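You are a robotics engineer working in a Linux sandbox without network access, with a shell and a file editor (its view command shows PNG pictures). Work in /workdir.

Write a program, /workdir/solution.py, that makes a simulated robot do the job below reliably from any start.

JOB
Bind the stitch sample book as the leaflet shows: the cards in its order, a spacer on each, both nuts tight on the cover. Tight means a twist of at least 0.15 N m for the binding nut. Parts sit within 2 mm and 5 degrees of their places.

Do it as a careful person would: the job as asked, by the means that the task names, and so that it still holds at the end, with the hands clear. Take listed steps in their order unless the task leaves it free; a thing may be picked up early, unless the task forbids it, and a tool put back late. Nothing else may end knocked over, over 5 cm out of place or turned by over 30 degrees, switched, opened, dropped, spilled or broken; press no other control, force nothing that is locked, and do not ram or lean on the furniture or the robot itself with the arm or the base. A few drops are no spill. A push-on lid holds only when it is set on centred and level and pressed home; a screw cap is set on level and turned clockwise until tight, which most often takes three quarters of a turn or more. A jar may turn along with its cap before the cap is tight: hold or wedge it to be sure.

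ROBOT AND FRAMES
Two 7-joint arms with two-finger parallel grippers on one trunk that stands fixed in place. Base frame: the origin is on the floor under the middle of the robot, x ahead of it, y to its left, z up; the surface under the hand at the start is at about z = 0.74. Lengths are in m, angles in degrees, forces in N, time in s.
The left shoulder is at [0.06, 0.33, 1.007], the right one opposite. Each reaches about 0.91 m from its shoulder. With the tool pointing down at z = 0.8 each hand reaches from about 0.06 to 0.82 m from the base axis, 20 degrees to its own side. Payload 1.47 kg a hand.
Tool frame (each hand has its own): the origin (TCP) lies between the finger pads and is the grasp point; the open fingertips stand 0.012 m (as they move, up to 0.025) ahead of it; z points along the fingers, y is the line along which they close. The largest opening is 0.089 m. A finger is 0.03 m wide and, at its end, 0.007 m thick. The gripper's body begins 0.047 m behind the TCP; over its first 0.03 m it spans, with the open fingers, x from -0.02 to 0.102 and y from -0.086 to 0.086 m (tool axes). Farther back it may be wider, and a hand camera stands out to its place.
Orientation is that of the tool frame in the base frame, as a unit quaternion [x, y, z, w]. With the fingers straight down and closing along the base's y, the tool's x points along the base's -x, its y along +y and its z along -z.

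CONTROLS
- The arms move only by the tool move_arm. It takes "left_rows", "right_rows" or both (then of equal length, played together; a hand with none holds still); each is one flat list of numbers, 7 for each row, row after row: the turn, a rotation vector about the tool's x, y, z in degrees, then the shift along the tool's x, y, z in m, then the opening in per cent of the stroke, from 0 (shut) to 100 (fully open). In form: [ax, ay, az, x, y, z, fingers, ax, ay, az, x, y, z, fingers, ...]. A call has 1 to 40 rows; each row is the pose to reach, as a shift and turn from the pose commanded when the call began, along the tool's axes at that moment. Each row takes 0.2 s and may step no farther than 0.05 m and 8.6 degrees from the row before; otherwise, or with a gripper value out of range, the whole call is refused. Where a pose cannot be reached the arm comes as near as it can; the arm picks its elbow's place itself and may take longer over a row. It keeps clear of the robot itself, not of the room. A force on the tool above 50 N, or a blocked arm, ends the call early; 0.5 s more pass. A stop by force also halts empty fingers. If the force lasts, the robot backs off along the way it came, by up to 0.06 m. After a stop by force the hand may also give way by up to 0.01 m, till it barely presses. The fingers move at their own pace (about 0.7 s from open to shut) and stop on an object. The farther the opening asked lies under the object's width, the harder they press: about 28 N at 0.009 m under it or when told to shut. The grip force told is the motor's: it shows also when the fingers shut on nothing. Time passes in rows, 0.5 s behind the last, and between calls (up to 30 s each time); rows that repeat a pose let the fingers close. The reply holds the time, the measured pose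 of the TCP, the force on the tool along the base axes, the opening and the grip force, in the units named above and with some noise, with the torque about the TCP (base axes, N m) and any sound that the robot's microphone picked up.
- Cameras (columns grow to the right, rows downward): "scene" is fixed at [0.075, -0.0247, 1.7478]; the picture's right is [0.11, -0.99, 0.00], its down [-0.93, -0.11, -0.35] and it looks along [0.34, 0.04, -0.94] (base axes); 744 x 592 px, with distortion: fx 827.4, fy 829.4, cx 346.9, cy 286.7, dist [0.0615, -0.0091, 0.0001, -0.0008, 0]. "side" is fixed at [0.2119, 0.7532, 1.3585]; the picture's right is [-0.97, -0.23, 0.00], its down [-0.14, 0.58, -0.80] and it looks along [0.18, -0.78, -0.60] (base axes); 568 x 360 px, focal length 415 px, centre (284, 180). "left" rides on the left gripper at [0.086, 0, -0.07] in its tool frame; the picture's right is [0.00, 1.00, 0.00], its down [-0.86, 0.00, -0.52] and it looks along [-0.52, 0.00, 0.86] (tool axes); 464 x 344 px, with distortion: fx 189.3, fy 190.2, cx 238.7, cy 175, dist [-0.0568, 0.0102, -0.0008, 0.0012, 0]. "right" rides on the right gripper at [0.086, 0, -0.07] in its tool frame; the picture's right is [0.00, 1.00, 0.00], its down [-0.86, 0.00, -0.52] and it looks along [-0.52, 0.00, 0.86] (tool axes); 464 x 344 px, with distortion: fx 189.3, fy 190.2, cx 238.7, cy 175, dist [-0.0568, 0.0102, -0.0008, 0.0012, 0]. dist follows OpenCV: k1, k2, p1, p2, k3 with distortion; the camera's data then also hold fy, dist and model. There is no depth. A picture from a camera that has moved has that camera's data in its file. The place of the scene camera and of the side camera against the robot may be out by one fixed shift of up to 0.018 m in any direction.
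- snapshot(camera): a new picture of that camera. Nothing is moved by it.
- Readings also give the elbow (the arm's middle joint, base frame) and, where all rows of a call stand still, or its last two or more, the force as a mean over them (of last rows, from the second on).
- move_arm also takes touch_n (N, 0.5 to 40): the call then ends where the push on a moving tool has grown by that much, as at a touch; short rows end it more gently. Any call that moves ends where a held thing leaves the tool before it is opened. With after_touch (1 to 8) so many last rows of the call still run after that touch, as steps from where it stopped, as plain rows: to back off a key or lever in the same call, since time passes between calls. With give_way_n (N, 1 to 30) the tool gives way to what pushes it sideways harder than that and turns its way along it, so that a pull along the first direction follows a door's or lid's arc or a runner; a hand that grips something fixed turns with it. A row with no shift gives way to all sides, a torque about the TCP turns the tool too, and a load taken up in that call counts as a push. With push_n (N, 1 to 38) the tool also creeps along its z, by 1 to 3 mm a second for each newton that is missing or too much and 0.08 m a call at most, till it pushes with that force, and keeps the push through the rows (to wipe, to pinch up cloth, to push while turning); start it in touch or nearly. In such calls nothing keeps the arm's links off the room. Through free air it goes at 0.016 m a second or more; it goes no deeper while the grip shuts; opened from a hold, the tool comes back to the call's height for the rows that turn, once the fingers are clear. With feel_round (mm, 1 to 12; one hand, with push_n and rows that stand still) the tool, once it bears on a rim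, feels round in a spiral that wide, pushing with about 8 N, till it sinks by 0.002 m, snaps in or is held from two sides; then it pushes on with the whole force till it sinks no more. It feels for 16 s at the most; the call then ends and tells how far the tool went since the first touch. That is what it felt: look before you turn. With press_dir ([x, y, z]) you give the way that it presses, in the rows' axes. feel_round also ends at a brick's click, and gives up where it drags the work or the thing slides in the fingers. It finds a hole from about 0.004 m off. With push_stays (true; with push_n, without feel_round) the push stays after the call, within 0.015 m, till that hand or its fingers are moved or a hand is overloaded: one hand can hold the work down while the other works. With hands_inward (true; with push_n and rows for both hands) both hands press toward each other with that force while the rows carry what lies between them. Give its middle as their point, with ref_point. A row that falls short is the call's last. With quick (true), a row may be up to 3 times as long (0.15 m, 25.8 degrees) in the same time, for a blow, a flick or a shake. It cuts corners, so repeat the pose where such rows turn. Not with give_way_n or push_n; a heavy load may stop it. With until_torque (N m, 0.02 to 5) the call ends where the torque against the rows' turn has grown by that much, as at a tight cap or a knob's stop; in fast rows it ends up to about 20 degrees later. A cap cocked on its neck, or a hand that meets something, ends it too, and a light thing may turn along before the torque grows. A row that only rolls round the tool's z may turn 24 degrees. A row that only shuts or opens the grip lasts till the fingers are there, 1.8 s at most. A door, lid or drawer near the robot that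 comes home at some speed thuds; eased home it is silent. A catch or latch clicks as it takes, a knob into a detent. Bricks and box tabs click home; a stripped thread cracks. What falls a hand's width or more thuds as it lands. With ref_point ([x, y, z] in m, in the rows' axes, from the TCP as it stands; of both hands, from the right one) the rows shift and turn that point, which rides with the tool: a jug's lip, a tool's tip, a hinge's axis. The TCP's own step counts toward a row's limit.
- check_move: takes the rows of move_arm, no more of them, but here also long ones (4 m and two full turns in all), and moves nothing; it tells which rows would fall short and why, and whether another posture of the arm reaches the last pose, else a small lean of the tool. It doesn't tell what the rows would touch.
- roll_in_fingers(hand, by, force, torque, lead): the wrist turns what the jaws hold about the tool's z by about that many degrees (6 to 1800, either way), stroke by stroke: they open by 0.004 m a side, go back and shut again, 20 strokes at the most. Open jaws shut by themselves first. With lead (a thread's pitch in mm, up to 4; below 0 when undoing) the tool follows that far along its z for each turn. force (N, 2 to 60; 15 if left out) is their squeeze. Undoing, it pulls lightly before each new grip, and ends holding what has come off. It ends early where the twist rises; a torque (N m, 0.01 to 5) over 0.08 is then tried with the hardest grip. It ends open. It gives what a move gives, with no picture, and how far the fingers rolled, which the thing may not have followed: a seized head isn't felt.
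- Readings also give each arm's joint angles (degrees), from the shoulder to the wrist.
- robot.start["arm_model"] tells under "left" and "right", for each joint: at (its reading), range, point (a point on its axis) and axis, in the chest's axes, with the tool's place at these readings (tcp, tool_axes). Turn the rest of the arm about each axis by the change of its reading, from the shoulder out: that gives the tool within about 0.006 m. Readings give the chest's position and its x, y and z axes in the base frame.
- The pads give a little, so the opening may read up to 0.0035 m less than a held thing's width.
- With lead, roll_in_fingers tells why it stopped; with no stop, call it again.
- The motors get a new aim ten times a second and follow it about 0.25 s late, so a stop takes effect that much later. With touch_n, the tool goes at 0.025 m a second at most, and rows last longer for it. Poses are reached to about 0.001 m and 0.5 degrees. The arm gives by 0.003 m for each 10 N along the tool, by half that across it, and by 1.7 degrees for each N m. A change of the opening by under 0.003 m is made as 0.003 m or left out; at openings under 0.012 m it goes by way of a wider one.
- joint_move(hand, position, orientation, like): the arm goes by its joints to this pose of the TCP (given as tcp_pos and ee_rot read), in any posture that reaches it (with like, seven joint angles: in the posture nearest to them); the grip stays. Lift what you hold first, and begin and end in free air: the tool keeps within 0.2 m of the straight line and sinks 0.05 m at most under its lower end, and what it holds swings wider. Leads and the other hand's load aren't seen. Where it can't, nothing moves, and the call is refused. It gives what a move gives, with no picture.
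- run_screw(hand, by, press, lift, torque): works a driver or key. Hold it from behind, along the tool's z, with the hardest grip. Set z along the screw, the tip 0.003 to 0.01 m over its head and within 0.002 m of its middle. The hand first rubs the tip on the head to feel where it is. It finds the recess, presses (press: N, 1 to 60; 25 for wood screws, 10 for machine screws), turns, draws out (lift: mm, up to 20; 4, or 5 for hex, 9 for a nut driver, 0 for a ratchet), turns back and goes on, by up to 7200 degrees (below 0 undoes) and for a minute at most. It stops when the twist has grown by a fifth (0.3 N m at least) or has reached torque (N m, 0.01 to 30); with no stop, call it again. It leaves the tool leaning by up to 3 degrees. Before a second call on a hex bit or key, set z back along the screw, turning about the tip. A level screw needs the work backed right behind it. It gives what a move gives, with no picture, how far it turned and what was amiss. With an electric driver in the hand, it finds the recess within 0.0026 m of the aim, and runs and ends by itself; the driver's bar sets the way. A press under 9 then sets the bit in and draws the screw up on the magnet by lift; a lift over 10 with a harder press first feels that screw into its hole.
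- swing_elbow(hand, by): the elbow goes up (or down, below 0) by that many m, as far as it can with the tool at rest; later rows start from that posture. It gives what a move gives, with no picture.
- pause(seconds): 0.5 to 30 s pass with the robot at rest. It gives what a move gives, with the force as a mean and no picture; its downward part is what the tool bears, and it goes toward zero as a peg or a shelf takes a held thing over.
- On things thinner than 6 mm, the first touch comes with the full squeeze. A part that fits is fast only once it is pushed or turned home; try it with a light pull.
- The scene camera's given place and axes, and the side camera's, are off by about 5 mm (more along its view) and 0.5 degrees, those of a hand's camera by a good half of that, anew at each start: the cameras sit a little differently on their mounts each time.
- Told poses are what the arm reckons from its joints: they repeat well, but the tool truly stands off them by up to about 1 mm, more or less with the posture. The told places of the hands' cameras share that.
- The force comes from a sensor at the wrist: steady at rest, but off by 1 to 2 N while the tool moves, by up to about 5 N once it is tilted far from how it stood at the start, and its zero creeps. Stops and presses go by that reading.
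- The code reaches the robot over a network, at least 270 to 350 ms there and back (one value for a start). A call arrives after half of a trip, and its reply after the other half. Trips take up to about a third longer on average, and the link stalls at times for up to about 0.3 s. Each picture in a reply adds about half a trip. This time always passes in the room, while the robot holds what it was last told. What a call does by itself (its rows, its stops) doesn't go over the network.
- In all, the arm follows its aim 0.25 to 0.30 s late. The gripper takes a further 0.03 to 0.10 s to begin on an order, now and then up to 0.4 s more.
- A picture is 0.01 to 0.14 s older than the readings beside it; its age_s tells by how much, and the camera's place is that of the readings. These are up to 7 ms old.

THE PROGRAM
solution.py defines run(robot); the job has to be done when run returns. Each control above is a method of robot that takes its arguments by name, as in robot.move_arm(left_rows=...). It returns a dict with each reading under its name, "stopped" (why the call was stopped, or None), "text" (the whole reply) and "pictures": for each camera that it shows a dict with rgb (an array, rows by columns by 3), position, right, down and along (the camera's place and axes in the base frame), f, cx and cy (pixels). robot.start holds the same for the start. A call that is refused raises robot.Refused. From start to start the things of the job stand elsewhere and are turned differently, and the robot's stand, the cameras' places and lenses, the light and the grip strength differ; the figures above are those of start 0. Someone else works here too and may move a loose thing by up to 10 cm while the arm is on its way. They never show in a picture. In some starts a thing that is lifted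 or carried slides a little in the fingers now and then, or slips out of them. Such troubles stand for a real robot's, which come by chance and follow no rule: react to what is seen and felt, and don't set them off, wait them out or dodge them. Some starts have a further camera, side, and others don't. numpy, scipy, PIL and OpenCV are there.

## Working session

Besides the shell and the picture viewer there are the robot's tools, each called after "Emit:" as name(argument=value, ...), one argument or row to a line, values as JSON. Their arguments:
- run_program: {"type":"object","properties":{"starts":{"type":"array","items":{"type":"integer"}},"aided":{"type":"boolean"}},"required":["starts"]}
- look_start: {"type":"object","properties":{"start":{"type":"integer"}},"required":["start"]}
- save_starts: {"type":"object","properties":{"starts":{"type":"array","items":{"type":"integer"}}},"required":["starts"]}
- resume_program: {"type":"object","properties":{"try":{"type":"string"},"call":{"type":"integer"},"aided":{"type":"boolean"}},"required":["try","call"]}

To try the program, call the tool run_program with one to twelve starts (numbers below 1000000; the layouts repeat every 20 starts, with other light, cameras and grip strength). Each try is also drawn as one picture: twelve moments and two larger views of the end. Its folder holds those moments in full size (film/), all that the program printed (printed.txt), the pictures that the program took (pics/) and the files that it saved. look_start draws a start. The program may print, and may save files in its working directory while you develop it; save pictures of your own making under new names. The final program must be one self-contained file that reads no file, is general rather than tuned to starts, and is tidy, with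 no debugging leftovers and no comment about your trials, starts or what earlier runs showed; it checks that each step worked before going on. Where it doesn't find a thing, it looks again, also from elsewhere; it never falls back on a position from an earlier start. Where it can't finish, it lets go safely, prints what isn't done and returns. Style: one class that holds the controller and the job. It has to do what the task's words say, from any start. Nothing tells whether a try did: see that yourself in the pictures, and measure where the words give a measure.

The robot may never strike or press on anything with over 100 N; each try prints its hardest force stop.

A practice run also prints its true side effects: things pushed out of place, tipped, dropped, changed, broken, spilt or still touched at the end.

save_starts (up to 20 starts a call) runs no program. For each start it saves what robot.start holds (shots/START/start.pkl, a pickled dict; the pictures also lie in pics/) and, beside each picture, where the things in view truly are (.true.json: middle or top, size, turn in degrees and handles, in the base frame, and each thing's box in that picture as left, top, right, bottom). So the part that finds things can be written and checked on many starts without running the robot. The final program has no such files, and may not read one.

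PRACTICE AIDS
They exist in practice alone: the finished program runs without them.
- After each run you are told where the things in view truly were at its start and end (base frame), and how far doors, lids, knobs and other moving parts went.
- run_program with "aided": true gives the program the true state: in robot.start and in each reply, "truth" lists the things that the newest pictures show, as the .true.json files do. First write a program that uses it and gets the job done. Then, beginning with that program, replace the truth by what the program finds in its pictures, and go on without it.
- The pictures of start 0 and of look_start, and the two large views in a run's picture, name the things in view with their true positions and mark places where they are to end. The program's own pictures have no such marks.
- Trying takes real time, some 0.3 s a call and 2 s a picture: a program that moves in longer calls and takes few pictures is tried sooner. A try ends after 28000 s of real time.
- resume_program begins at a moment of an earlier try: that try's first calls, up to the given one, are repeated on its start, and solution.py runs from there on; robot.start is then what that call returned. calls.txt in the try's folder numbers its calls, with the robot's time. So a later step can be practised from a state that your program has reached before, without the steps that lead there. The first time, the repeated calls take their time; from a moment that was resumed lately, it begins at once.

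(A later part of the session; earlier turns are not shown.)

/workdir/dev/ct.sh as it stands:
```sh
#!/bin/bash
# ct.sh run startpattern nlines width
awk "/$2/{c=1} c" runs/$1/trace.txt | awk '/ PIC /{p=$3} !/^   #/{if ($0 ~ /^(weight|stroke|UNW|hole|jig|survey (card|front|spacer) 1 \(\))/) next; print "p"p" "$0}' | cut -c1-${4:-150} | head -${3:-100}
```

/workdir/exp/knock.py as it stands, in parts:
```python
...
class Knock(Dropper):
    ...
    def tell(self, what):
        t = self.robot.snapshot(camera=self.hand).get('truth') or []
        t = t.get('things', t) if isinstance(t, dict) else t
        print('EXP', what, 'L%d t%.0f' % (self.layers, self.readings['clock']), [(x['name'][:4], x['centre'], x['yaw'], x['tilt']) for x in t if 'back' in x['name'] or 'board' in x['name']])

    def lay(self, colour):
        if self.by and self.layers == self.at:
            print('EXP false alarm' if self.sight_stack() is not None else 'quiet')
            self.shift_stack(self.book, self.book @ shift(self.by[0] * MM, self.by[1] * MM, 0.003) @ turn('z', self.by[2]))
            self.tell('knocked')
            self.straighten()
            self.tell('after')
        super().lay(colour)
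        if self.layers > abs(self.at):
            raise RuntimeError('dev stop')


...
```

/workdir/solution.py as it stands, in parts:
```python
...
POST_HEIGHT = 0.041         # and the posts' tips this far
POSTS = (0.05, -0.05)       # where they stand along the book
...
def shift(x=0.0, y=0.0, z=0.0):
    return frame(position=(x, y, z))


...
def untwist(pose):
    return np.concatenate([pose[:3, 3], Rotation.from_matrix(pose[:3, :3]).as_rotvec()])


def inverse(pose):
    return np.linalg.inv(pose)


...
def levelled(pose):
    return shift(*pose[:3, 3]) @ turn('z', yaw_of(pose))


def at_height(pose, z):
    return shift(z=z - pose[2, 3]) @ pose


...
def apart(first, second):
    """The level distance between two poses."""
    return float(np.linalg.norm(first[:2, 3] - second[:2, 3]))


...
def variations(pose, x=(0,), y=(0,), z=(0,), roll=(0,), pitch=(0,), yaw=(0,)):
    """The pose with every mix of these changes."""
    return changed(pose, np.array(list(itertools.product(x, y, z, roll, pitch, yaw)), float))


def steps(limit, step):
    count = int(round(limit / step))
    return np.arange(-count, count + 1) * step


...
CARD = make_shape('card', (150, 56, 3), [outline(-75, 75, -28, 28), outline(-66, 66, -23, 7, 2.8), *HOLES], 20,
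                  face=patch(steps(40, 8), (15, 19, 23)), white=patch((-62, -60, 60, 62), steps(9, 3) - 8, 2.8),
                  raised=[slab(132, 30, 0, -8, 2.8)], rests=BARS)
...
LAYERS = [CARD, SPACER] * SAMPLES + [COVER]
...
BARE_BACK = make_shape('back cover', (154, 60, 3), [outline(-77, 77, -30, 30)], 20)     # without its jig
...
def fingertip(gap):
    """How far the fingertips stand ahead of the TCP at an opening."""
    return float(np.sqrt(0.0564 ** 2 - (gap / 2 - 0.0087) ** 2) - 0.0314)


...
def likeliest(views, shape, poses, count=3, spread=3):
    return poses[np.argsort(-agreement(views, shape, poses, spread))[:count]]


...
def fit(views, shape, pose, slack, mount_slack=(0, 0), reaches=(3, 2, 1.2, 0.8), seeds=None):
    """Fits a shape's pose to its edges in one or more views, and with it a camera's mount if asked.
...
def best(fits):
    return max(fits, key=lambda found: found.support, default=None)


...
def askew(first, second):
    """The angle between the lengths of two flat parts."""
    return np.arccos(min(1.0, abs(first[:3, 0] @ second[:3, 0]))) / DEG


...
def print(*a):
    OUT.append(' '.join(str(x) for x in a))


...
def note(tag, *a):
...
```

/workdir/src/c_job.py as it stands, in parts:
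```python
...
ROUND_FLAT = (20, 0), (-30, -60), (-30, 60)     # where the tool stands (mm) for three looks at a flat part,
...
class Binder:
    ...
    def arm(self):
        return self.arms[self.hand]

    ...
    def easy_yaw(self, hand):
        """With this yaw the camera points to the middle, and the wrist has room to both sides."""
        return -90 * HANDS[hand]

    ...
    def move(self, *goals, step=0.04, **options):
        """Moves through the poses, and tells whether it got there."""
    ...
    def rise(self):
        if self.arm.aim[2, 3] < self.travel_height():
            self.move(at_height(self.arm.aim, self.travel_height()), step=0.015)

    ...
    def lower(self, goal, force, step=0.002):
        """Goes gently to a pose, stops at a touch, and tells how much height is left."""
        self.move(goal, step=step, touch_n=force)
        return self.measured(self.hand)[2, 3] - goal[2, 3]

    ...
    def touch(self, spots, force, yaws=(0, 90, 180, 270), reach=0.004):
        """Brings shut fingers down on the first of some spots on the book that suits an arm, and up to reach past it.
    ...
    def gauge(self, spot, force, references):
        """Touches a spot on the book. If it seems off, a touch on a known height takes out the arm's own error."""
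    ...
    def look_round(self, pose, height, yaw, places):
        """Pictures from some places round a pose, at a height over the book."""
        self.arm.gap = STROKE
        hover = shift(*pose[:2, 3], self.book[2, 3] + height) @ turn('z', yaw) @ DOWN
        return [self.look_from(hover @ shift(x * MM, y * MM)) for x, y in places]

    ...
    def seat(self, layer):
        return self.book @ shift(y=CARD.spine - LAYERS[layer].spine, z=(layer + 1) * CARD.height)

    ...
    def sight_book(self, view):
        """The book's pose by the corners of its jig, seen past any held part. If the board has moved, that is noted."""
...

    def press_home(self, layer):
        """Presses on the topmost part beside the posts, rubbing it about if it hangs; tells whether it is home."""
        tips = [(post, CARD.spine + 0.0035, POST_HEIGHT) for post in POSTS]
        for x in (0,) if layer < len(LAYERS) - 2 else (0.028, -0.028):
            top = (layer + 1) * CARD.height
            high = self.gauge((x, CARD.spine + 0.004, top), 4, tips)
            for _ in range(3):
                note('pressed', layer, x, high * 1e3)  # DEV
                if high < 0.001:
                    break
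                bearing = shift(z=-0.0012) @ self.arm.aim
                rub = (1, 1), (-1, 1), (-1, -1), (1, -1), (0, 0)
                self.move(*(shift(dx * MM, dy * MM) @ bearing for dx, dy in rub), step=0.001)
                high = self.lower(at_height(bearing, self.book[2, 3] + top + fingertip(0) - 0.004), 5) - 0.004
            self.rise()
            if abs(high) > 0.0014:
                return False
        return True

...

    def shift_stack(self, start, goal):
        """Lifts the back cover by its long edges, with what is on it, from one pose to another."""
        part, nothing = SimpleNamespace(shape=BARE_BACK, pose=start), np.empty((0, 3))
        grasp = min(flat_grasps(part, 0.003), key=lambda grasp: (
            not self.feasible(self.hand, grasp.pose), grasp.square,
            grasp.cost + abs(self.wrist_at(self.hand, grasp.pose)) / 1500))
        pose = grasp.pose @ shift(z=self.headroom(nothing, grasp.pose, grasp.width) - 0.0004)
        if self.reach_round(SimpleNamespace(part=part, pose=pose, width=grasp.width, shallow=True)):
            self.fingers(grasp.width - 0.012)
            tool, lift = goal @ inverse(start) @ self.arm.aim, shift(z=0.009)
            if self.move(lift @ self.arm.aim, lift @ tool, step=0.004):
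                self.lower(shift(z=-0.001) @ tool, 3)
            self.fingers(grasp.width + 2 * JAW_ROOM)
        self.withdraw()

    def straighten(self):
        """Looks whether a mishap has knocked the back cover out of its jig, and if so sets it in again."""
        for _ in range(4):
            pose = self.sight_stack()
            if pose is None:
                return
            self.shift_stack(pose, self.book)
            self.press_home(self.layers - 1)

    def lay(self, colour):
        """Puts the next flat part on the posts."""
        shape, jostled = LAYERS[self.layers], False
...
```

```bash
cd /workdir && sed -n 600,925p src/c_job.py
```

```text
            raise RuntimeError('the back cover could not be measured')
        self.arm.mount = exact.mount
        self.book = self.arm.book = exact.pose @ side

    # ------------------------------------------------------------ choosing a part and a grip

    def headroom(self, obstacles, tool, width, room=JAW_ROOM):
        """How much deeper the fingers could go, standing open by some room round a width and shutting on it."""
        x, y, z = carried(inverse(tool), obstacles).T
        outside = np.abs(y) - width / 2 - room
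        setback = np.interp(outside, (0.0085, 0.009, 0.016, 0.03), (0, 0.018, 0.03, 0.06))
        near = (np.abs(x) < 0.017) & (outside > -room - 0.001) & (outside < 0.05)
        span = width / 2 + room + 0.007
        tips = carried(tool, box((-0.015, 0.015), (-span, span), (fingertip(width),)))
        return min((z + setback - fingertip(width))[near].min(initial=1), (tips[:, 2] - self.floor(tips)).min())

    def seats(self):
        """The poses in which the next flat part may lie on the posts."""
        seat = self.seat(self.layers)
        return [seat, seat @ turn('z', 180)] if LAYERS[self.layers] is SPACER else [seat]

    def over_post(self, hand):
        """The tool's pose that grips the next nut on its seat."""
        return shift(*self.nut_seat(len(self.fastened))[:3, 3]) @ turn('z', self.easy_yaw(hand)) @ inverse(NUT_GRIP)

    def placeable(self, hand, shape, grip):
        """Whether a hand can bring a part to its place, given the part's pose in the tool frame."""
        if shape is NUT:
            return self.feasible(hand, self.over_post(hand))
        return any(self.feasible(hand, seat @ inverse(grip)) for seat in self.seats())

    def plan(self, part):
        """The best hand and grip for a part. Strays come cheap, most of all near the book, and covered parts dear."""
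        shape, obstacles = part.shape, self.obstacles(part.pose, 0.15, part)
        x, y, z = carried(inverse(part.pose), obstacles).T
        covered = ((np.abs(x) < shape.length / 2) & (np.abs(y) < shape.width / 2) & (z > 0.002)).any()
        in_the_way = apart(part.pose, self.book) < 0.09 and (shape is not NUT or self.on_book(part))
        urgency = part.stray * (15 if in_the_way else 2 * (shape is not NUT)) - 3 * covered - 8 * self.doubts(part)
        depth = 0.006 if self.layers < len(LAYERS) - 2 else 0.0045
        grasps = nut_grasps(part) if shape is NUT else flat_grasps(part, depth)
        chosen = SimpleNamespace(cost=np.inf)
        for grasp in sorted(grasps, key=lambda grasp: grasp.cost):
            if grasp.cost - urgency > chosen.cost:
                break
            lack = max(0.0, 0.0004 - self.headroom(obstacles, grasp.pose, grasp.width))
            pose, shallow, blocked = grasp.pose @ shift(z=-min(lack, grasp.spare)), lack > 0.0005, lack > grasp.spare
            risk = 100 * lack + 3 * blocked + 0.4 * (shallow and grasp.square) + sum(
                0.3 * (apart(pose, miss) < 0.08) + 0.4 * (apart(pose, miss) < 0.008 and askew(pose, miss) < 9)
                for miss in self.misses)
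            for hand in HANDS:
                feasible = self.feasible(hand, pose)
                awkward = grasp.awkward or not self.placeable(hand, shape, inverse(pose) @ part.pose)
                cost = (grasp.cost + risk + awkward + 20 * (not feasible) - urgency
                        + np.linalg.norm(pose[:3, 3] - self.arms[hand].shoulder) + 0.1 * (hand != self.hand)
                        + abs(wrapped(yaw_of(pose) - self.easy_yaw(hand))) / 900 + self.strain(hand, pose))
                chosen = cheapest([chosen, SimpleNamespace(
                    part=part, hand=hand, pose=pose, width=grasp.width, cost=cost, awkward=awkward, feasible=feasible,
                    shallow=shallow, blocked=blocked)])
        return chosen

    def glance(self, plan):
        """Looks at a flat part from close above, and gives it if it lies on its rests there."""
        part = plan.part
        self.arm.gap = part.shape.width + 0.02
        view = self.look_from(at_height(plan.pose, self.travel_height()))
        fits = self.survey([view], part.shape, part.pose, slack=0.0023)
        return [found for found in fits if not found.stray and apart(found.pose, part.pose) < 0.03]

    def study(self, plan):
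        """Looks at a part from three sides, and gives those of its shape that lie near enough to be seen well."""
        part, shape = plan.part, plan.part.shape
        if shape is NUT:
            height = 0.125 if self.near_book(part) else 0.1
            views = self.look_round(part.pose, height, self.easy_yaw(self.hand), ROUND_NUT)
        else:
            views = self.look_round(part.pose, 0.125, yaw_of(plan.pose), ROUND_FLAT)
        for other in (CARD, COVER, SPACER, NUT):
            if other is not shape and self.known(other):
                self.survey(views[:1], other, part.pose)
        fits = self.survey(views, shape, part.pose, True, 0.004 if shape is NUT else 0.002)
        return [found for found in fits if apart(found.pose, part.pose) < (0.05 if shape is NUT else 0.12)]

    def inspect(self, plan):
        """Gives the parts that a close look at a planned grip shows well enough to grip them."""
        part = plan.part
        self.forget(part)
        fits = [] if part.shape is NUT or part.stray else self.glance(plan)
        fits = fits or self.study(plan)
        self.phantoms = [seen for seen in [*self.phantoms, part] if not any(
            self.suits(found, seen.shape, seen.tint) and apart(found.pose, seen.pose) < 0.04 for found in fits)]
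        return fits

    def locate(self, shape, colour, count):
        """Chooses a part of a kind and looks at it. Gives the plan to take it, or None if that needs another look."""
        if self.readings['clock'] > PATIENCE:
            raise RuntimeError('the job was taking too long')
        plan = cheapest(map(self.plan, self.seek(shape, colour, count)))
        self.use(plan.hand)
        fresh, plans = self.inspect(plan), []
        for part in fresh:
            if not part.stray:
                rests = [carried(inverse(self.book) @ part.pose, rest) for rest in shape.rests]
                self.fixtures = np.vstack([self.fixtures, *rests])
        for plan in map(self.plan, self.known(shape, colour)):
            plan.ready = plan.hand == self.hand and any(plan.part is part for part in fresh)
            plan.cost -= (0.25 + self.waverings) * plan.ready
            plans.append(plan)
        plan = cheapest(plans)
        note('plan', plan and (plan.hand, plan.ready, plan.part.stray, plan.cost, 'A' * bool(plan.awkward) + 'S' * bool(plan.shallow) + 'B' * bool(plan.blocked) + '!' * (not plan.feasible), untwist(inverse(plan.part.pose) @ plan.pose @ DOWN)))  # DEV
        if not (plan and plan.ready):
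            self.waverings += 1
            return None
        if not plan.feasible:
            raise RuntimeError(f'a {shape.name} lies out of reach')
        self.waverings = 0
        return plan

    # ------------------------------------------------------------ picking up and putting down

    def reach_round(self, plan):
        """Brings the open fingers down round a part; where it lies low, they feel for what it lies on."""
        self.arm.gap = plan.width + 2 * JAW_ROOM
        top = body(plan.part.shape, plan.part.pose)[:, 2].max()
        if not self.travel(backed(plan.pose, max(self.travel_height(), top + 0.04))):
            return False
        if not plan.shallow:
            return self.lower(plan.pose, 4, 0.005) < 0.0025
        advance = fingertip(plan.width) - fingertip(self.arm.gap)
        self.lower(shift(z=0.003) @ plan.pose, 4, 0.005)
        left = self.lower(shift(z=-advance - 0.003) @ plan.pose, 3)
        return left < 0.0048 and self.move(shift(z=left - 0.0033 if left > 0.0008 else 0) @ plan.pose)

    def lanes(self, part):
        """Ways to push a flat part along its length with shut fingers: where they set out, their way, and a cost."""
        shape, obstacles, yaw = part.shape, self.obstacles(part.pose, 0.22, part), yaw_of(part.pose)
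        for sense, across, half in itertools.product((1, -1), steps(shape.width / 2, shape.width / 4), (0, 180)):
            way = carried(turn('z', yaw), (sense * PUSH, 0, 0))
            behind = carried(part.pose, (-sense * shape.length / 2, across, 0)) - 0.02 * unit(way)
            tool = shift(*behind) @ turn('z', yaw + half) @ DOWN @ shift(z=-fingertip(0))
            stations = [shift(*way * share) @ tool for share in np.linspace(0, 1, 4)]
            depth = min(0.005, *(self.headroom(obstacles, station, 0, 0) for station in stations))
            x, y, z = carried(inverse(part.pose @ shift(sense * (shape.length + PUSH) / 2)), obstacles).T
            hits = (np.abs(x) < PUSH / 2) & (np.abs(y) < shape.width / 2) & (z > 0.001 - shape.height)
            crowd = (np.abs(x - sense * 0.01) < 0.018) & (np.abs(y) < shape.width / 2 + 0.016) & (z > -shape.height)
            tried = sum(apart(tool, earlier) < 0.03 for earlier in self.pushes)
            cost = (400 * max(0.0, 0.003 - depth) + 2 * (depth < 0.001) + hits.any() + crowd.any() + crowd.sum() / 500
                    + 5 * abs(across) + 0.6 * tried + abs(self.wrist_at(self.hand, tool)) / 1500
                    + 20 * (not all(self.feasible(self.hand, pose) for pose in (tool, shift(*way) @ tool))))
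            yield SimpleNamespace(pose=tool @ shift(z=max(depth, 0.001)), way=way, cost=cost)

    def push(self, part):
        """Pushes a flat part along its length until its far end lies free."""
        lane = cheapest(self.lanes(part))
        note('push', lane.way * 1e3, lane.cost, untwist(inverse(part.pose) @ lane.pose @ shift(z=fingertip(0)) @ DOWN))  # DEV
        self.pushes.append(lane.pose)
        self.arm.gap = 0
        if self.travel(at_height(lane.pose, max(self.travel_height(), lane.pose[2, 3] + 0.03))):
            self.lower(shift(z=0.006) @ lane.pose, 3, 0.005)
            left = self.lower(shift(z=-0.002) @ lane.pose, 2.5)
            start = shift(z=left - 0.0013) @ lane.pose
            if left < 0.005 and self.move(start):
                self.move(shift(*lane.way) @ start, step=0.005, touch_n=3)
                part.pose = shift(*self.arm.aim[:2, 3] - start[:2, 3]) @ part.pose

    def grip(self, plan):
        """Shuts the fingers on a part; tells whether it sits in them fit to go to its place."""
        part = plan.part
        self.fingers(max(0.0, plan.width - (0.012 if plan.shallow else 0.007)))
        if plan.awkward and self.reading('grip_force') < 3:
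            self.fingers(0)
        self.forget(part)
        self.held = SimpleNamespace(
            shape=part.shape, tint=part.tint, grip=inverse(self.measured(self.hand)) @ part.pose,
            gap=self.reading('finger_gap') if plan.awkward else plan.width - 0.001)
        if plan.awkward or part.shape is not NUT:
            return not plan.awkward
        x, _, z = self.held.grip[:3, 3]
        self.held.hole = shift(x, 0, z) @ DOWN
        well = self.nut_slip(self.look()) < 0.0025
        self.held.grip = shift(x, self.held.hole[1, 3], z) @ DOWN
        return well

    def take(self, plan):
        """Grips a part and lifts it; tells whether it is held fit to go to its place.
        A flat one is pushed along instead if it is hemmed in, or has been missed twice."""
        misses = sum(apart(plan.pose, miss) < 0.07 for miss in self.misses)
        if plan.part.shape is not NUT and (misses < 5 if plan.blocked else misses % 3 == 2):
            self.push(plan.part)
        elif self.reach_round(plan):
            well = self.grip(plan)
            if self.holds():
                self.withdraw()
            if not self.holds():
                self.misses.append(plan.pose)
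            elif well:
                return True
            self.put_aside()
            return False
        plan.part.stray = True
        self.misses.append(plan.pose)
        self.withdraw()
        return False

    def let_go(self):
        """Opens the fingers, and notes where the part should be."""
        held, self.held = self.held, None
        self.loose.append(SimpleNamespace(shape=held.shape, tint=held.tint, pose=self.arm.aim @ held.grip, stray=True))
        self.fingers(held.shape.width + 2 * JAW_ROOM)

    def free_place(self):
        """A tool pose that stands the held part on a clear patch of the board, leaning so that it falls the right
        way up. A hand that can bring the part to its place has to reach that patch."""
        shape, grip, obstacles, options = self.held.shape, self.held.grip, self.obstacles(self.book, 0.5), []
        if shape is NUT:
            upright = np.arctan2(grip[0, 2], -grip[2, 2]) / DEG
            lean = turn('y', STEEP_LEAN if 120 < upright < 170 else np.clip(upright, -LEAN, LEAN))
        else:
            lean = turn('x', np.copysign(25, -grip[1, 2]) if self.held.gap < 0.006 else 0)
        takers = [(hand, way) for hand in HANDS for way in (DOWN, turn('z', 180) @ DOWN)
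                  if self.placeable(hand, shape, way)]
        for x, y, yaw in itertools.product(steps(0.2, 0.02), np.arange(-0.16, 0.05, 0.04), range(0, 360, 90)):
            spot = self.book @ shift(x, y, -BOARD_DEPTH) @ turn('z', yaw)
            corners = body(shape, spot @ DOWN @ lean @ grip)
            tool = shift(*spot[:3, 3] - (*corners.mean(0)[:2], corners[:, 2].min())) @ spot @ DOWN @ lean
            along, across, _ = np.abs(carried(inverse(spot), obstacles)).T
            crowd = ((along < shape.length / 2 + 0.014) & (across < shape.width / 2 + 0.022)).sum()
            under = ((along < shape.length / 2 + 0.006) & (across < shape.width / 2 + 0.006)).any()
            used = sum(apart(spot, earlier) < 0.015 for earlier in self.asides)
            cost = (min(crowd, 1) + crowd / 500 + 1.5 * under + 0.3 * used
                    + 500 * np.ptp(self.floor(body(shape, spot, 0.005)))
                    + 20 * (not self.feasible(self.hand, tool)) + apart(tool, self.arm.aim) + apart(tool, self.book)
                    + abs(self.wrist_at(self.hand, tool)) / 1500 + self.strain(self.hand, tool)
                    + 40 * max(0.0, apart(tool, self.book) - apart(tool @ shift(z=-0.1), self.book))
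                    + 3 * (not any(self.feasible(hand, shift(z=0.06) @ spot @ way) for hand, way in takers)))
            options.append(SimpleNamespace(pose=tool, cost=cost))
        return cheapest(options).pose

    def put_aside(self):
        """Lays the part down clear of the others if it is still in the fingers; else notes where it was lost."""
        if self.holds():
            self.rise()
            goal = self.free_place()
            self.asides.append(goal @ self.held.grip)
            note('aside', untwist(inverse(self.book) @ goal @ self.held.grip))  # DEV
            if self.reach(at_height(goal, max(self.travel_height(), goal[2, 3] + 0.03))):
                self.lower(shift(z=-0.008) @ goal, 3, 0.004)
        self.let_go()
        self.withdraw()

    # ------------------------------------------------------------ stacking

    def see_held(self, view):
        """Measures how the held flat part sits in the fingers, and gives its pose, or None if it is gone."""
        shape, pose = self.held.shape, view.tool @ self.held.grip
        slack = (2, 1, 1, 0.5 if shape is SPACER else 1.5, 2, 1)
        found = fit([view], shape, pose, slack, reaches=(2, 1.5, 1, 0.8))
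        if found.support < 0.8:
            guesses = likeliest([view], shape, variations(pose, x=steps(30, 2), z=steps(4, 2), pitch=steps(30, 2)), 4)
            other = best(fit([view], shape, guess, slack, reaches=(2, 1.5, 1, 0.8)) for guess in guesses)
            found = other if other.support > found.support + 0.08 else found
        note('held', shape.name, round(found.support, 2), untwist(inverse(pose) @ found.pose), untwist(found.pose))  # DEV
        if found.support < 0.45 or not self.holds():
            return None
        self.held.grip = inverse(view.tool) @ found.pose
        return found.pose

    def tool_for(self, part_pose):
        return part_pose @ inverse(self.held.grip)

    def sight_book(self, view):
        """The book's pose by the corners of its jig, seen past any held part. If the board has moved, that is noted."""
        held = [body(self.held.shape, view.tool @ self.held.grip, 0.001)] if self.held else []
        view = without(view, *held, self.stack(self.layers + 1))
        for reach, yaws in ((4.5, (0,)), (12, steps(3, 1))):
            guesses = variations(self.book, steps(reach, 1.5), steps(reach, 1.5), steps(4, 1), yaw=yaws)
            found = best(fit([view], JIG, guess, (2, 2, 2, 0, 0, reach / 30), reaches=(1.5, 1.2, 0.8))
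                         for guess in (self.book, *likeliest([view], JIG, guesses)))
            if found.support > 0.6:
                break
        note('jig', round(found.support, 2), untwist(inverse(self.book) @ found.pose))  # DEV
        if found.support > 0.6 and apart(found.pose, self.book) > 0.0012:
            moved = at_height(found.pose, self.book[2, 3]) @ inverse(self.book)
            for arm in self.arms.values():
                arm.book = moved @ arm.book
            self.book = self.arm.book
        return fit([view], JIG, self.book, (0.3, 0.3, 0, 0, 0, 0.05), reaches=(2, 1.2, 0.8)).pose

    def thread_on(self):
        """Brings the held part down the posts and lets it go; tells whether it got there."""
        shape = self.held.shape
        on_book = inverse(self.book) @ min(self.seats(), key=lambda seat: (
            not self.feasible(self.hand, self.tool_for(seat)), abs(self.wrist_at(self.hand, self.tool_for(seat)))))
        clear = POST_HEIGHT + shape.height - on_book[2, 3]
        hover = shift(0, -0.012, clear + 0.016) @ on_book
        if shape is not SPACER:     # a wide part comes in over the book's end, not across the posts
            end = np.clip(carried(inverse(self.book), self.arm.aim[:3, 3])[0], -0.17, 0.17)
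            self.travel(self.viewpoint(self.tool_for(self.book @ shift(x=end) @ hover)))
        for dx, dy in ((0, 0), (0, 0), (0, 1.2), (0, -1.2), (1.2, 0), (-1.2, 0)):
            if not self.holds():
                break
            view = self.look_from(self.tool_for(self.book @ hover))
            if self.see_held(view) is None or tilt_of(self.held.grip) > 22:
                break
            seat = self.sight_book(view) @ shift(dx * MM, dy * MM) @ on_book
            self.move(*(self.tool_for(shift(z=clear + gap) @ seat) for gap in (0.014, 0.005)), step=0.005)
            if self.holds() and self.descend(shift(z=clear - 0.0055) @ seat, 0.0015):
                pose = self.see_held(self.look())
                if (pose is not None and tilt_of(pose) < 3 and apart(pose, seat) < 0.003
                        and pose[2, 3] < seat[2, 3] + clear - 0.003):
                    self.descend(shift(z=self.standoff(seat)) @ seat, 0.002)
                    self.let_go()
                    self.rise()
                    return True
            self.rise()
        self.put_aside()
        return False

    def descend(self, part_pose, tolerance):
        """Lowers the held part to a pose; a rub on the posts may take a second, firmer go."""
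        goal = shift(z=part_pose[2, 3] - (self.arm.aim @ self.held.grip)[2, 3]) @ self.arm.aim
        return any(self.holds() and self.lower(goal, force) < tolerance for force in (3, 4, 6))

    def standoff(self, seat):
        """How far over its seat the held part is when the fingertips meet what lies there."""
        shape = self.held.shape
        tips = carried(self.tool_for(seat), box((-0.015, 0.015), (0,), (fingertip(shape.width),)))
```

```bash
cd /workdir && for s in 1213 1219 1223 1205 1214; do echo == $s; dev/ct.sh 033_start$s "STAGE ready" 400 170 | grep -E "STACK|EXP|REFER|pressed"; done; grep -n "STAGE ready" -A70 runs/033_start1201/trace.txt | cut -c1-200 | sed -n 20,70p
```

```text
== 1213
p10 pressed 0 0 0.1
p13 STACK 1 0.901 0.9081 [-0.7 -0.3 1.0 | 0.52 -0.22 -0.02]
p14 EXP knocked L1 t151 [('back', [0.484, 0.063, 0.77], -99.0, 3), ('book', [0.398, 0.06, 0.747], -90.0, 0)]
p17 STACK 1 0.8866 0.2817 [-4.0 11.2 3.2 | 3.15 0.04 -8.99]
p17 REFERENCE 1.8 1.7
p17 pressed 0 0 0.2
p20 STACK 1 0.8808 0.8891 [0.8 -1.0 0.4 | 0.54 -1.37 0.26]
p21 EXP after L1 t207 [('back', [0.473, 0.059, 0.77], -90.0, 1), ('book', [0.398, 0.06, 0.747], -90.0, 0)]
p30 REFERENCE 1.6 1.8
p30 pressed 1 0 -0.1
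== 1219
p9 pressed 0 0 -0.1
p12 pressed 1 0 -0.3
p15 pressed 2 0 -0.3
p18 pressed 3 0 -0.5
p21 pressed 4 0 -0.7
p24 STACK 5 0.8701 0.8711 [0.1 1.2 0.6 | 1.26 -0.37 -0.29]
p25 EXP knocked L5 t370 [('back', [0.467, -0.144, 0.771], -96.0, 0), ('book', [0.398, -0.14, 0.747], -90.0, 0)]
p28 STACK 5 0.8417 0.3136 [3.1 -5.1 4.1 | 1.09 -0.28 -6.04]
p28 REFERENCE 1.2 1.5
p28 pressed 4 0 -0.3
p31 STACK 5 0.8019 0.8072 [0.3 0.0 1.2 | 0.88 -1.45 -0.40]
p32 EXP after L5 t426 [('back', [0.473, -0.141, 0.77], -90.0, 1), ('book', [0.398, -0.14, 0.747], -90.0, 0)]
p35 pressed 5 0 -0.2
== 1223
p9 pressed 0 0 0.1
p12 pressed 1 0 -0.1
p15 pressed 2 0 3.469e-15
p18 pressed 3 0 -0.3
p24 pressed 4 0 -0.3
p27 pressed 5 0 -0.7
p30 pressed 6 0 -0.7
p37 pressed 7 0 -0.6
p40 STACK 8 0.8543 0.805 [0.0 -0.1 1.7 | 2.87 -0.26 0.24]
p41 EXP knocked L8 t489 [('back', [0.585, 0.013, 0.771], -99.0, 3), ('book', [0.498, 0.01, 0.747], -90.0, 0)]
p44 STACK 8 0.8324 0.2797 [-3.1 9.0 3.9 | 5.36 -0.02 -9.27]
p44 REFERENCE 2.1 2.1
p44 pressed 7 0 -0.1
p47 STACK 8 0.8377 0.7244 [0.6 1.5 1.0 | 5.72 -0.25 0.34]
p48 EXP after L8 t540 [('book', [0.498, 0.01, 0.747], -90.0, 0), ('back', [0.575, 0.01, 0.77], -90.0, 3)]
p54 pressed 8 0 -0.2
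== 1205
p9 STACK 0 0.7712 0.7789 [0.8 0.0 0.6 | 0.10 0.53 0.03]
p10 EXP knocked L0 t125 [('back', [0.465, -0.098, 0.771], -85.0, 0), ('book', [0.398, -0.09, 0.747], -90.0, 0)]
p13 STACK 0 0.8927 0.1739 [8.3 -8.2 3.8 | 1.06 -0.24 4.71]
p13 pressed -1 0 -0.1
p16 STACK 0 0.783 0.7615 [0.8 -0.1 0.8 | 0.18 0.50 0.20]
p17 EXP after L0 t167 [('book', [0.398, -0.09, 0.747], -90.0, 0), ('back', [0.473, -0.09, 0.768], -90.0, 0)]
p20 pressed 0 0 -0.1
== 1214
p9 pressed 0 0 0.2
p12 pressed 1 0 3.469e-15
p15 STACK 2 0.8387 0.8393 [-0.6 -0.2 1.4 | 2.57 0.65 -0.33]
p16 EXP knocked L2 t206 [('back', [0.614, -0.144, 0.771], -82.0, 0), ('book', [0.548, -0.14, 0.747], -90.0, 0)]
p19 STACK 2 0.8569 0.2741 [3.6 -9.9 4.2 | 1.96 0.27 7.73]
p19 REFERENCE 1.2 -0.8
p19 pressed 1 0 0.8
p22 STACK 2 0.8293 0.8061 [0.0 -0.4 2.4 | 2.92 0.36 -0.00]
p23 EXP after L2 t262 [('back', [0.623, -0.14, 0.768], -90.0, 0), ('book', [0.548, -0.14, 0.747], -90.0, 0)]
p26 pressed 2 0 0.5
68-   #45 PIC 10 left
69-EXP knocked L0 t119 [('back', [0.537, -0.037, 0.771], -101.0, 3), ('book', [0.448, -0.04, 0.747], -90.0, 0)]
70-   #46 t121 w187 l n5 (0.5231 -0.06 0.8743) y-90 j35 e[0.3 0.3 0.4 | 0.00 0.00 -0.16] F(-0.2 -0.3 -0.2) Tz0.00 g88.7/0    
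71-   #47 PIC 11 left
72-   #48 t123 w189 l n4 (0.5833 -0.0099 0.8744) y-90 j43 e[0.2 0.1 0.3 | 0.00 0.00 0.00] F(0 -0.2 0.2) Tz-0.01 g88.7/0    
73-   #49 PIC 12 left
74-   #50 t126 w192 l n5 (0.463 -0.0094 0.875) y-90 j37 e[-0.3 0.4 -0.3 | 0.16 0.00 0.00] F(0 -0.3 0.2) Tz-0.01 g88.7/0    
75-   #51 PIC 13 left
76-jig 0.88 [-0.3 -0.1 -2.4 | 0.00 0.00 -0.04]
77-STACK 0 0.8577 0.3574 [-3.8 13.5 3.3 | -1.29 0.66 -11.16]
78-   #52 t129 w197 l n5 (0.5355 -0.0448 0.8363) y-101 j44 e[-0.1 -0.4 0.4 | -0.18 -0.09 -0.10] F(-0.1 -0.1 0) Tz-0.01 g73.9/0    
79-   #53 t132 w200 l n13 (0.5367 -0.0381 0.7725) y-101 j41 e[0.2 -0.3 -0.2 | -0.18 -0.09 -0.10] F(0.1 -0.1 0.3) Tz0.00 g73.9/0 {'touch_n': 4}   
80-   #54 t134 w202 l n5 (0.5375 -0.0381 0.7647) y-101 j41 e[0.0 -1.1 -0.1 | -0.18 -0.09 -0.10] F(-0.6 0.2 0.9) Tz-0.01 g73.9/0 {'touch_n': 3}  stopped in row 5 (left hand): TOUCH 
81-   #55 t136 w204 l n3 (0.537 -0.0378 0.768) y-101 j41 e[-0.2 -0.6 -0.1 | -0.18 -0.09 -0.10] F(0.1 -0.2 -0.1) Tz0.00 g73.9/0    
82-   #56 t137 w206 l n2 (0.5372 -0.0377 0.7682) y-101 j41 e[-0.3 -0.6 -0.3 | 0.01 -0.09 -0.09] F(0.4 0.1 0.9) Tz-0.01 g60.4/26    
83-   #57 t140 w209 l n9 (0.5235 -0.042 0.7766) y-90 j31 e[0.4 0.1 0.3 | -0.03 -0.05 0.21] F(0 -0.2 -0.6) Tz-0.01 g60.4/26    
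84-   #58 t142 w212 l n5 (0.5237 -0.0428 0.77) y-90 j30 e[1.1 -0.1 -0.2 | 0.13 0.12 0.19] F(-0.3 0.2 1) Tz0.00 g60.4/26 {'touch_n': 3}  stopped in row 5 (left hand): TOUCH 
85-   #59 t144 w214 l n2 (0.5232 -0.0416 0.77) y-90 j30 e[-0.1 0.4 -0.1 | 0.13 0.12 0.19] F(0 -0.2 0) Tz-0.01 g74.5/0    
86-   #60 t146 w216 l n7 (0.5228 -0.0488 0.8369) y-90 j32 e[0.1 0.7 -0.2 | 0.11 0.10 0.15] F(0.1 -0.1 0.1) Tz-0.01 g74.5/0    
87-   #61 t148 w217 l n3 (0.547 -0.0399 0.8369) y-90 j37 e[0.3 0.4 -0.2 | -0.24 0.08 0.01] F(0.1 -0.1 -0.1) Tz0.00 g0.0/19    
88-   #62 t151 w220 l n12 (0.5478 -0.0393 0.7782) y-90 j36 e[-0.3 -0.4 -0.2 | -0.16 -0.00 0.01] F(0 -0.1 -0.1) Tz0.00 g0.0/19 {'touch_n': 4}   
89-   #63 t152 w223 l n5 (0.5479 -0.0397 0.7769) y-90 j36 e[0.1 -0.5 -0.0 | -0.16 -0.00 0.01] F(-0.1 0.1 0.4) Tz0.00 g0.0/19 {'touch_n': 4}  stopped in row 4 (left hand): TOUCH 
90-   #64 t154 w225 l n6 (0.5471 -0.0897 0.837) y-90 j35 e[0.1 -0.1 -0.3 | -0.16 -0.00 0.01] F(0 -0.1 -0.1) Tz0.00 g0.0/19    
91-   #65 t156 w227 l n4 (0.547 -0.0895 0.8191) y-90 j34 e[-0.1 0.0 -0.1 | -0.16 -0.00 0.01] F(0 -0.2 0.1) Tz0.00 g0.0/19 {'touch_n': 2.5}   
92-   #66 t158 w229 l n5 (0.5473 -0.0898 0.8171) y-90 j34 e[0.2 -0.3 -0.0 | -0.16 -0.00 0.01] F(0 0.1 0.9) Tz-0.02 g0.0/19 {'touch_n': 2.5}  stopped in row 4 (left hand): TOUCH 
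93-REFERENCE 2.9 2.1
94-   #67 t160 w231 l n5 (0.5476 -0.0393 0.8389) y-90 j38 e[-0.3 -0.2 -0.1 | -0.16 -0.00 0.01] F(0.2 -0.2 0) Tz-0.01 g0.0/19    
95-   #68 t163 w235 l n12 (0.5474 -0.0402 0.7799) y-90 j36 e[0.6 -0.0 0.2 | -0.16 -0.00 0.01] F(0 0 0) Tz-0.01 g0.0/18 {'touch_n': 4}   
96-   #69 t165 w238 l n5 (0.548 -0.0402 0.7768) y-90 j36 e[0.6 -0.6 -0.1 | -0.16 -0.00 0.01] F(0.1 0 0.3) Tz0.01 g0.0/19 {'touch_n': 4}  stopped in row 5 (left hand): TOUCH 
97-pressed -1 0 0.7
98-   #70 t167 w240 l n7 (0.5474 -0.0399 0.8389) y-90 j38 e[0.3 -0.0 -0.1 | 0.08 0.08 0.01] F(0 0 -0.1) Tz-0.01 g0.0/19    
99-   #71 t169 w242 l n4 (0.5229 -0.0593 0.877) y-90 j36 e[-0.4 0.5 -0.2 | 0.00 0.16 0.16] F(0.3 -0.3 -0.2) Tz-0.01 g88.3/0    
100-   #72 PIC 14 left
101-   #73 t171 w245 l n4 (0.5839 -0.0099 0.877) y-90 j44 e[0.2 -0.5 -0.2 | 0.00 0.16 0.16] F(0.1 -0.3 -0.2) Tz-0.01 g88.3/0    
102-   #74 PIC 15 left
103-   #75 t174 w249 l n6 (0.4634 -0.0095 0.877) y-90 j39 e[-0.2 -0.0 -0.2 | 0.08 0.24 0.16] F(0.3 -0.2 0) Tz-0.01 g88.3/0    
104-   #76 PIC 16 left
105-jig 0.98 [-0.1 -0.0 -2.8 | 0.00 0.00 -0.04]
106-STACK 0 0.8457 0.7738 [1.9 1.4 2.1 | 1.14 -0.25 -0.82]
107-   #77 PIC 17 left
108-EXP after L0 t174 [('book', [0.448, -0.04, 0.747], -90.0, 0), ('back', [0.524, -0.042, 0.771], -91.0, 0)]
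109-   #78 t179 w256 l n14 (0.3198 0.3899 1.01) y-90 j105 e[0.1 0.2 -0.1 | 0.00 -0.16 -0.16] F(0 -0.5 0) Tz-0.01 g88.3/0    
110-   #79 t181 w259 r n7 (0.345 -0.3258 0.8369) y90 j-78 e[0.2 -0.6 0.3 | 0.16 0.16 0.06] F(0 0.2 0.2) Tz0.00 g75.6/0    
111-   #80 PIC 18 right
112-survey card 1 ((0.99 [348.2 -324.5 758.7 | -0.16 -0.43 -90.09] 0))
113-plan (right True False 0.1203  [0.0 0.0 15.6 | 0.00 0.00 -180.00])
114-   #81 t184 w262 r n3 (0.3479 -0.3243 0.837) y90 j-78 e[0.2 -0.3 0.2 | 0.16 0.16 -0.01] F(0.2 0.2 0.2) Tz0.01 g69.5/0    
115-   #82 t187 w265 r n13 (0.3482 -0.3248 0.7748) y90 j-82 e[-0.3 0.0 -0.0 | 0.16 0.16 -0.01] F(0.2 0.2 0.1) Tz0.01 g69.5/0 {'touch_n': 4}   
116-   #83 t189 w267 r n2 (0.3481 -0.3249 0.7747) y90 j-81 e[-0.4 -0.1 0.1 | 0.00 0.16 0.07] F(0.1 0.1 0.1) Tz0.00 g56.0/25    
117-   #84 t192 w271 r n7 (0.3485 -0.3249 0.8374) y90 j-78 e[-0.3 0.3 -0.2 | 0.00 0.13 0.06] F(0.1 0.1 -0.2) Tz-0.01 g56.0/26    
118-   #85 t194 w274 r n8 (0.5102 -0.2093 0.8258) y90 j-79 e[0.2 -0.6 -0.1 | -0.00 0.00 0.13] F(-0.1 0.3 -0.2) Tz0.00 g56.0/25    
```

```bash
cd /workdir && rm -rf src_v10 && cp -r src src_v10 && python3 - <<'EOF'
p='src/c_job.py'
s=open(p).read()
a=s.index("    def press_home(self, layer):")
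b=s.index("    def shift_stack(self, start, goal):")
new='''    def rub_down(self, top, high, reach):
        """Rubs the shut fingers about on a part as long as it hangs over its height on the book; gives what is left."""
        for _ in range(3):
            note('pressed', top * 1e3, high * 1e3)  # DEV
            if high < 0.001:
                break
            bearing = shift(z=-0.0012) @ self.arm.aim
            rub = (1, 1), (-1, 1), (-1, -1), (1, -1), (0, 0)
            self.move(*(shift(dx * reach, dy * reach) @ bearing for dx, dy in rub), step=0.001)
            high = self.lower(at_height(bearing, self.book[2, 3] + top + fingertip(0) - 0.004), 5) - 0.004
        self.rise()
        return high

    def press_home(self, layer):
        """Presses on the topmost part beside the posts; tells whether it is home."""
        tips, top = [(post, CARD.spine + 0.0035, POST_HEIGHT) for post in POSTS], (layer + 1) * CARD.height
        spots = [(x, CARD.spine + 0.004, top) for x in ((0,) if layer < len(LAYERS) - 2 else (0.028, -0.028))]
        return all(abs(self.rub_down(top, self.gauge(spot, 4, tips), 0.001)) < 0.0014 for spot in spots)

    def sight_stack(self):
        """The back cover's pose by itself or by the top card on it, and whether that is plainly off the jig."""
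        views = self.look_round(self.book, 0.125, self.easy_yaw(self.hand), ROUND_FLAT)
        self.sight_book(views[0])
        shape, home = (CARD, self.seat((self.layers - 1) // 2 * 2)) if self.layers else (BARE_BACK, self.book)
        guesses = variations(home, steps(18, 3), steps(24, 3), (1,), yaw=steps(15, 1.5))
        found = best(fit(views, shape, guess, (3, 3, 2, 2, 1.5, 2)) for guess in likeliest(views, shape, guesses, 6))
        at_home = fit(views, shape, home, (1, 1, 1, 0.5, 0.5, 0.5), reaches=(1.5, 1.2, 0.8))
        note('STACK', self.layers, found.support, at_home.support, untwist(inverse(home) @ found.pose))  # DEV
        if found.support < 0.6:
            return self.book, False
        off = apart(found.pose, home) > 0.003 or askew(found.pose, home) > 2.5
        return at_height(levelled(found.pose), self.book[2, 3]), off and found.support > at_home.support + 0.15

'''
s=s[:a]+new+s[b:]
a=s.index("    def straighten(self):")
b=s.index("    def lay(self, colour):")
new='''    def straighten(self):
        """Looks whether a mishap has knocked the back cover out of its jig, and if so sets it in again."""
        top, hangs = self.layers * CARD.height, False
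        for _ in range(5):
            pose, off = self.sight_stack()
            if not (off or hangs):
                return
            self.shift_stack(pose, self.book)
            hangs = self.rub_down(top, self.touch([(0, CARD.spine + 0.004, top)], 4), 0.002) > 0.0011

'''
s=s[:a]+new+s[b:]
open(p,'w').write(s)
EOF
sed -i "s/if self.sight_stack() is not None else/if self.sight_stack()[1] else/" exp/knock.py
python3 - <<'EOF'
p='/workdir/exp/knock.py'
s=open(p).read()
s=s.replace("            self.tell('after')\n","            self.tell('after')\n            raise RuntimeError('dev stop')\n")
s=s.replace("            print('EXP false alarm' if self.sight_stack()[1] else 'quiet')\n","")
open(p,'w').write(s)
EOF
./build.sh dev '' && (echo 'SEED=7; P_FLAT=0.10; P_NUT=0.15; P_UP=0.0'; cat exp/d2.py exp/knock.py) >> solution.py && python3 -m py_compile solution.py && awk 'length>120' src/[abc]*.py | grep -v DEV
```

```text
2059 solution.py
```

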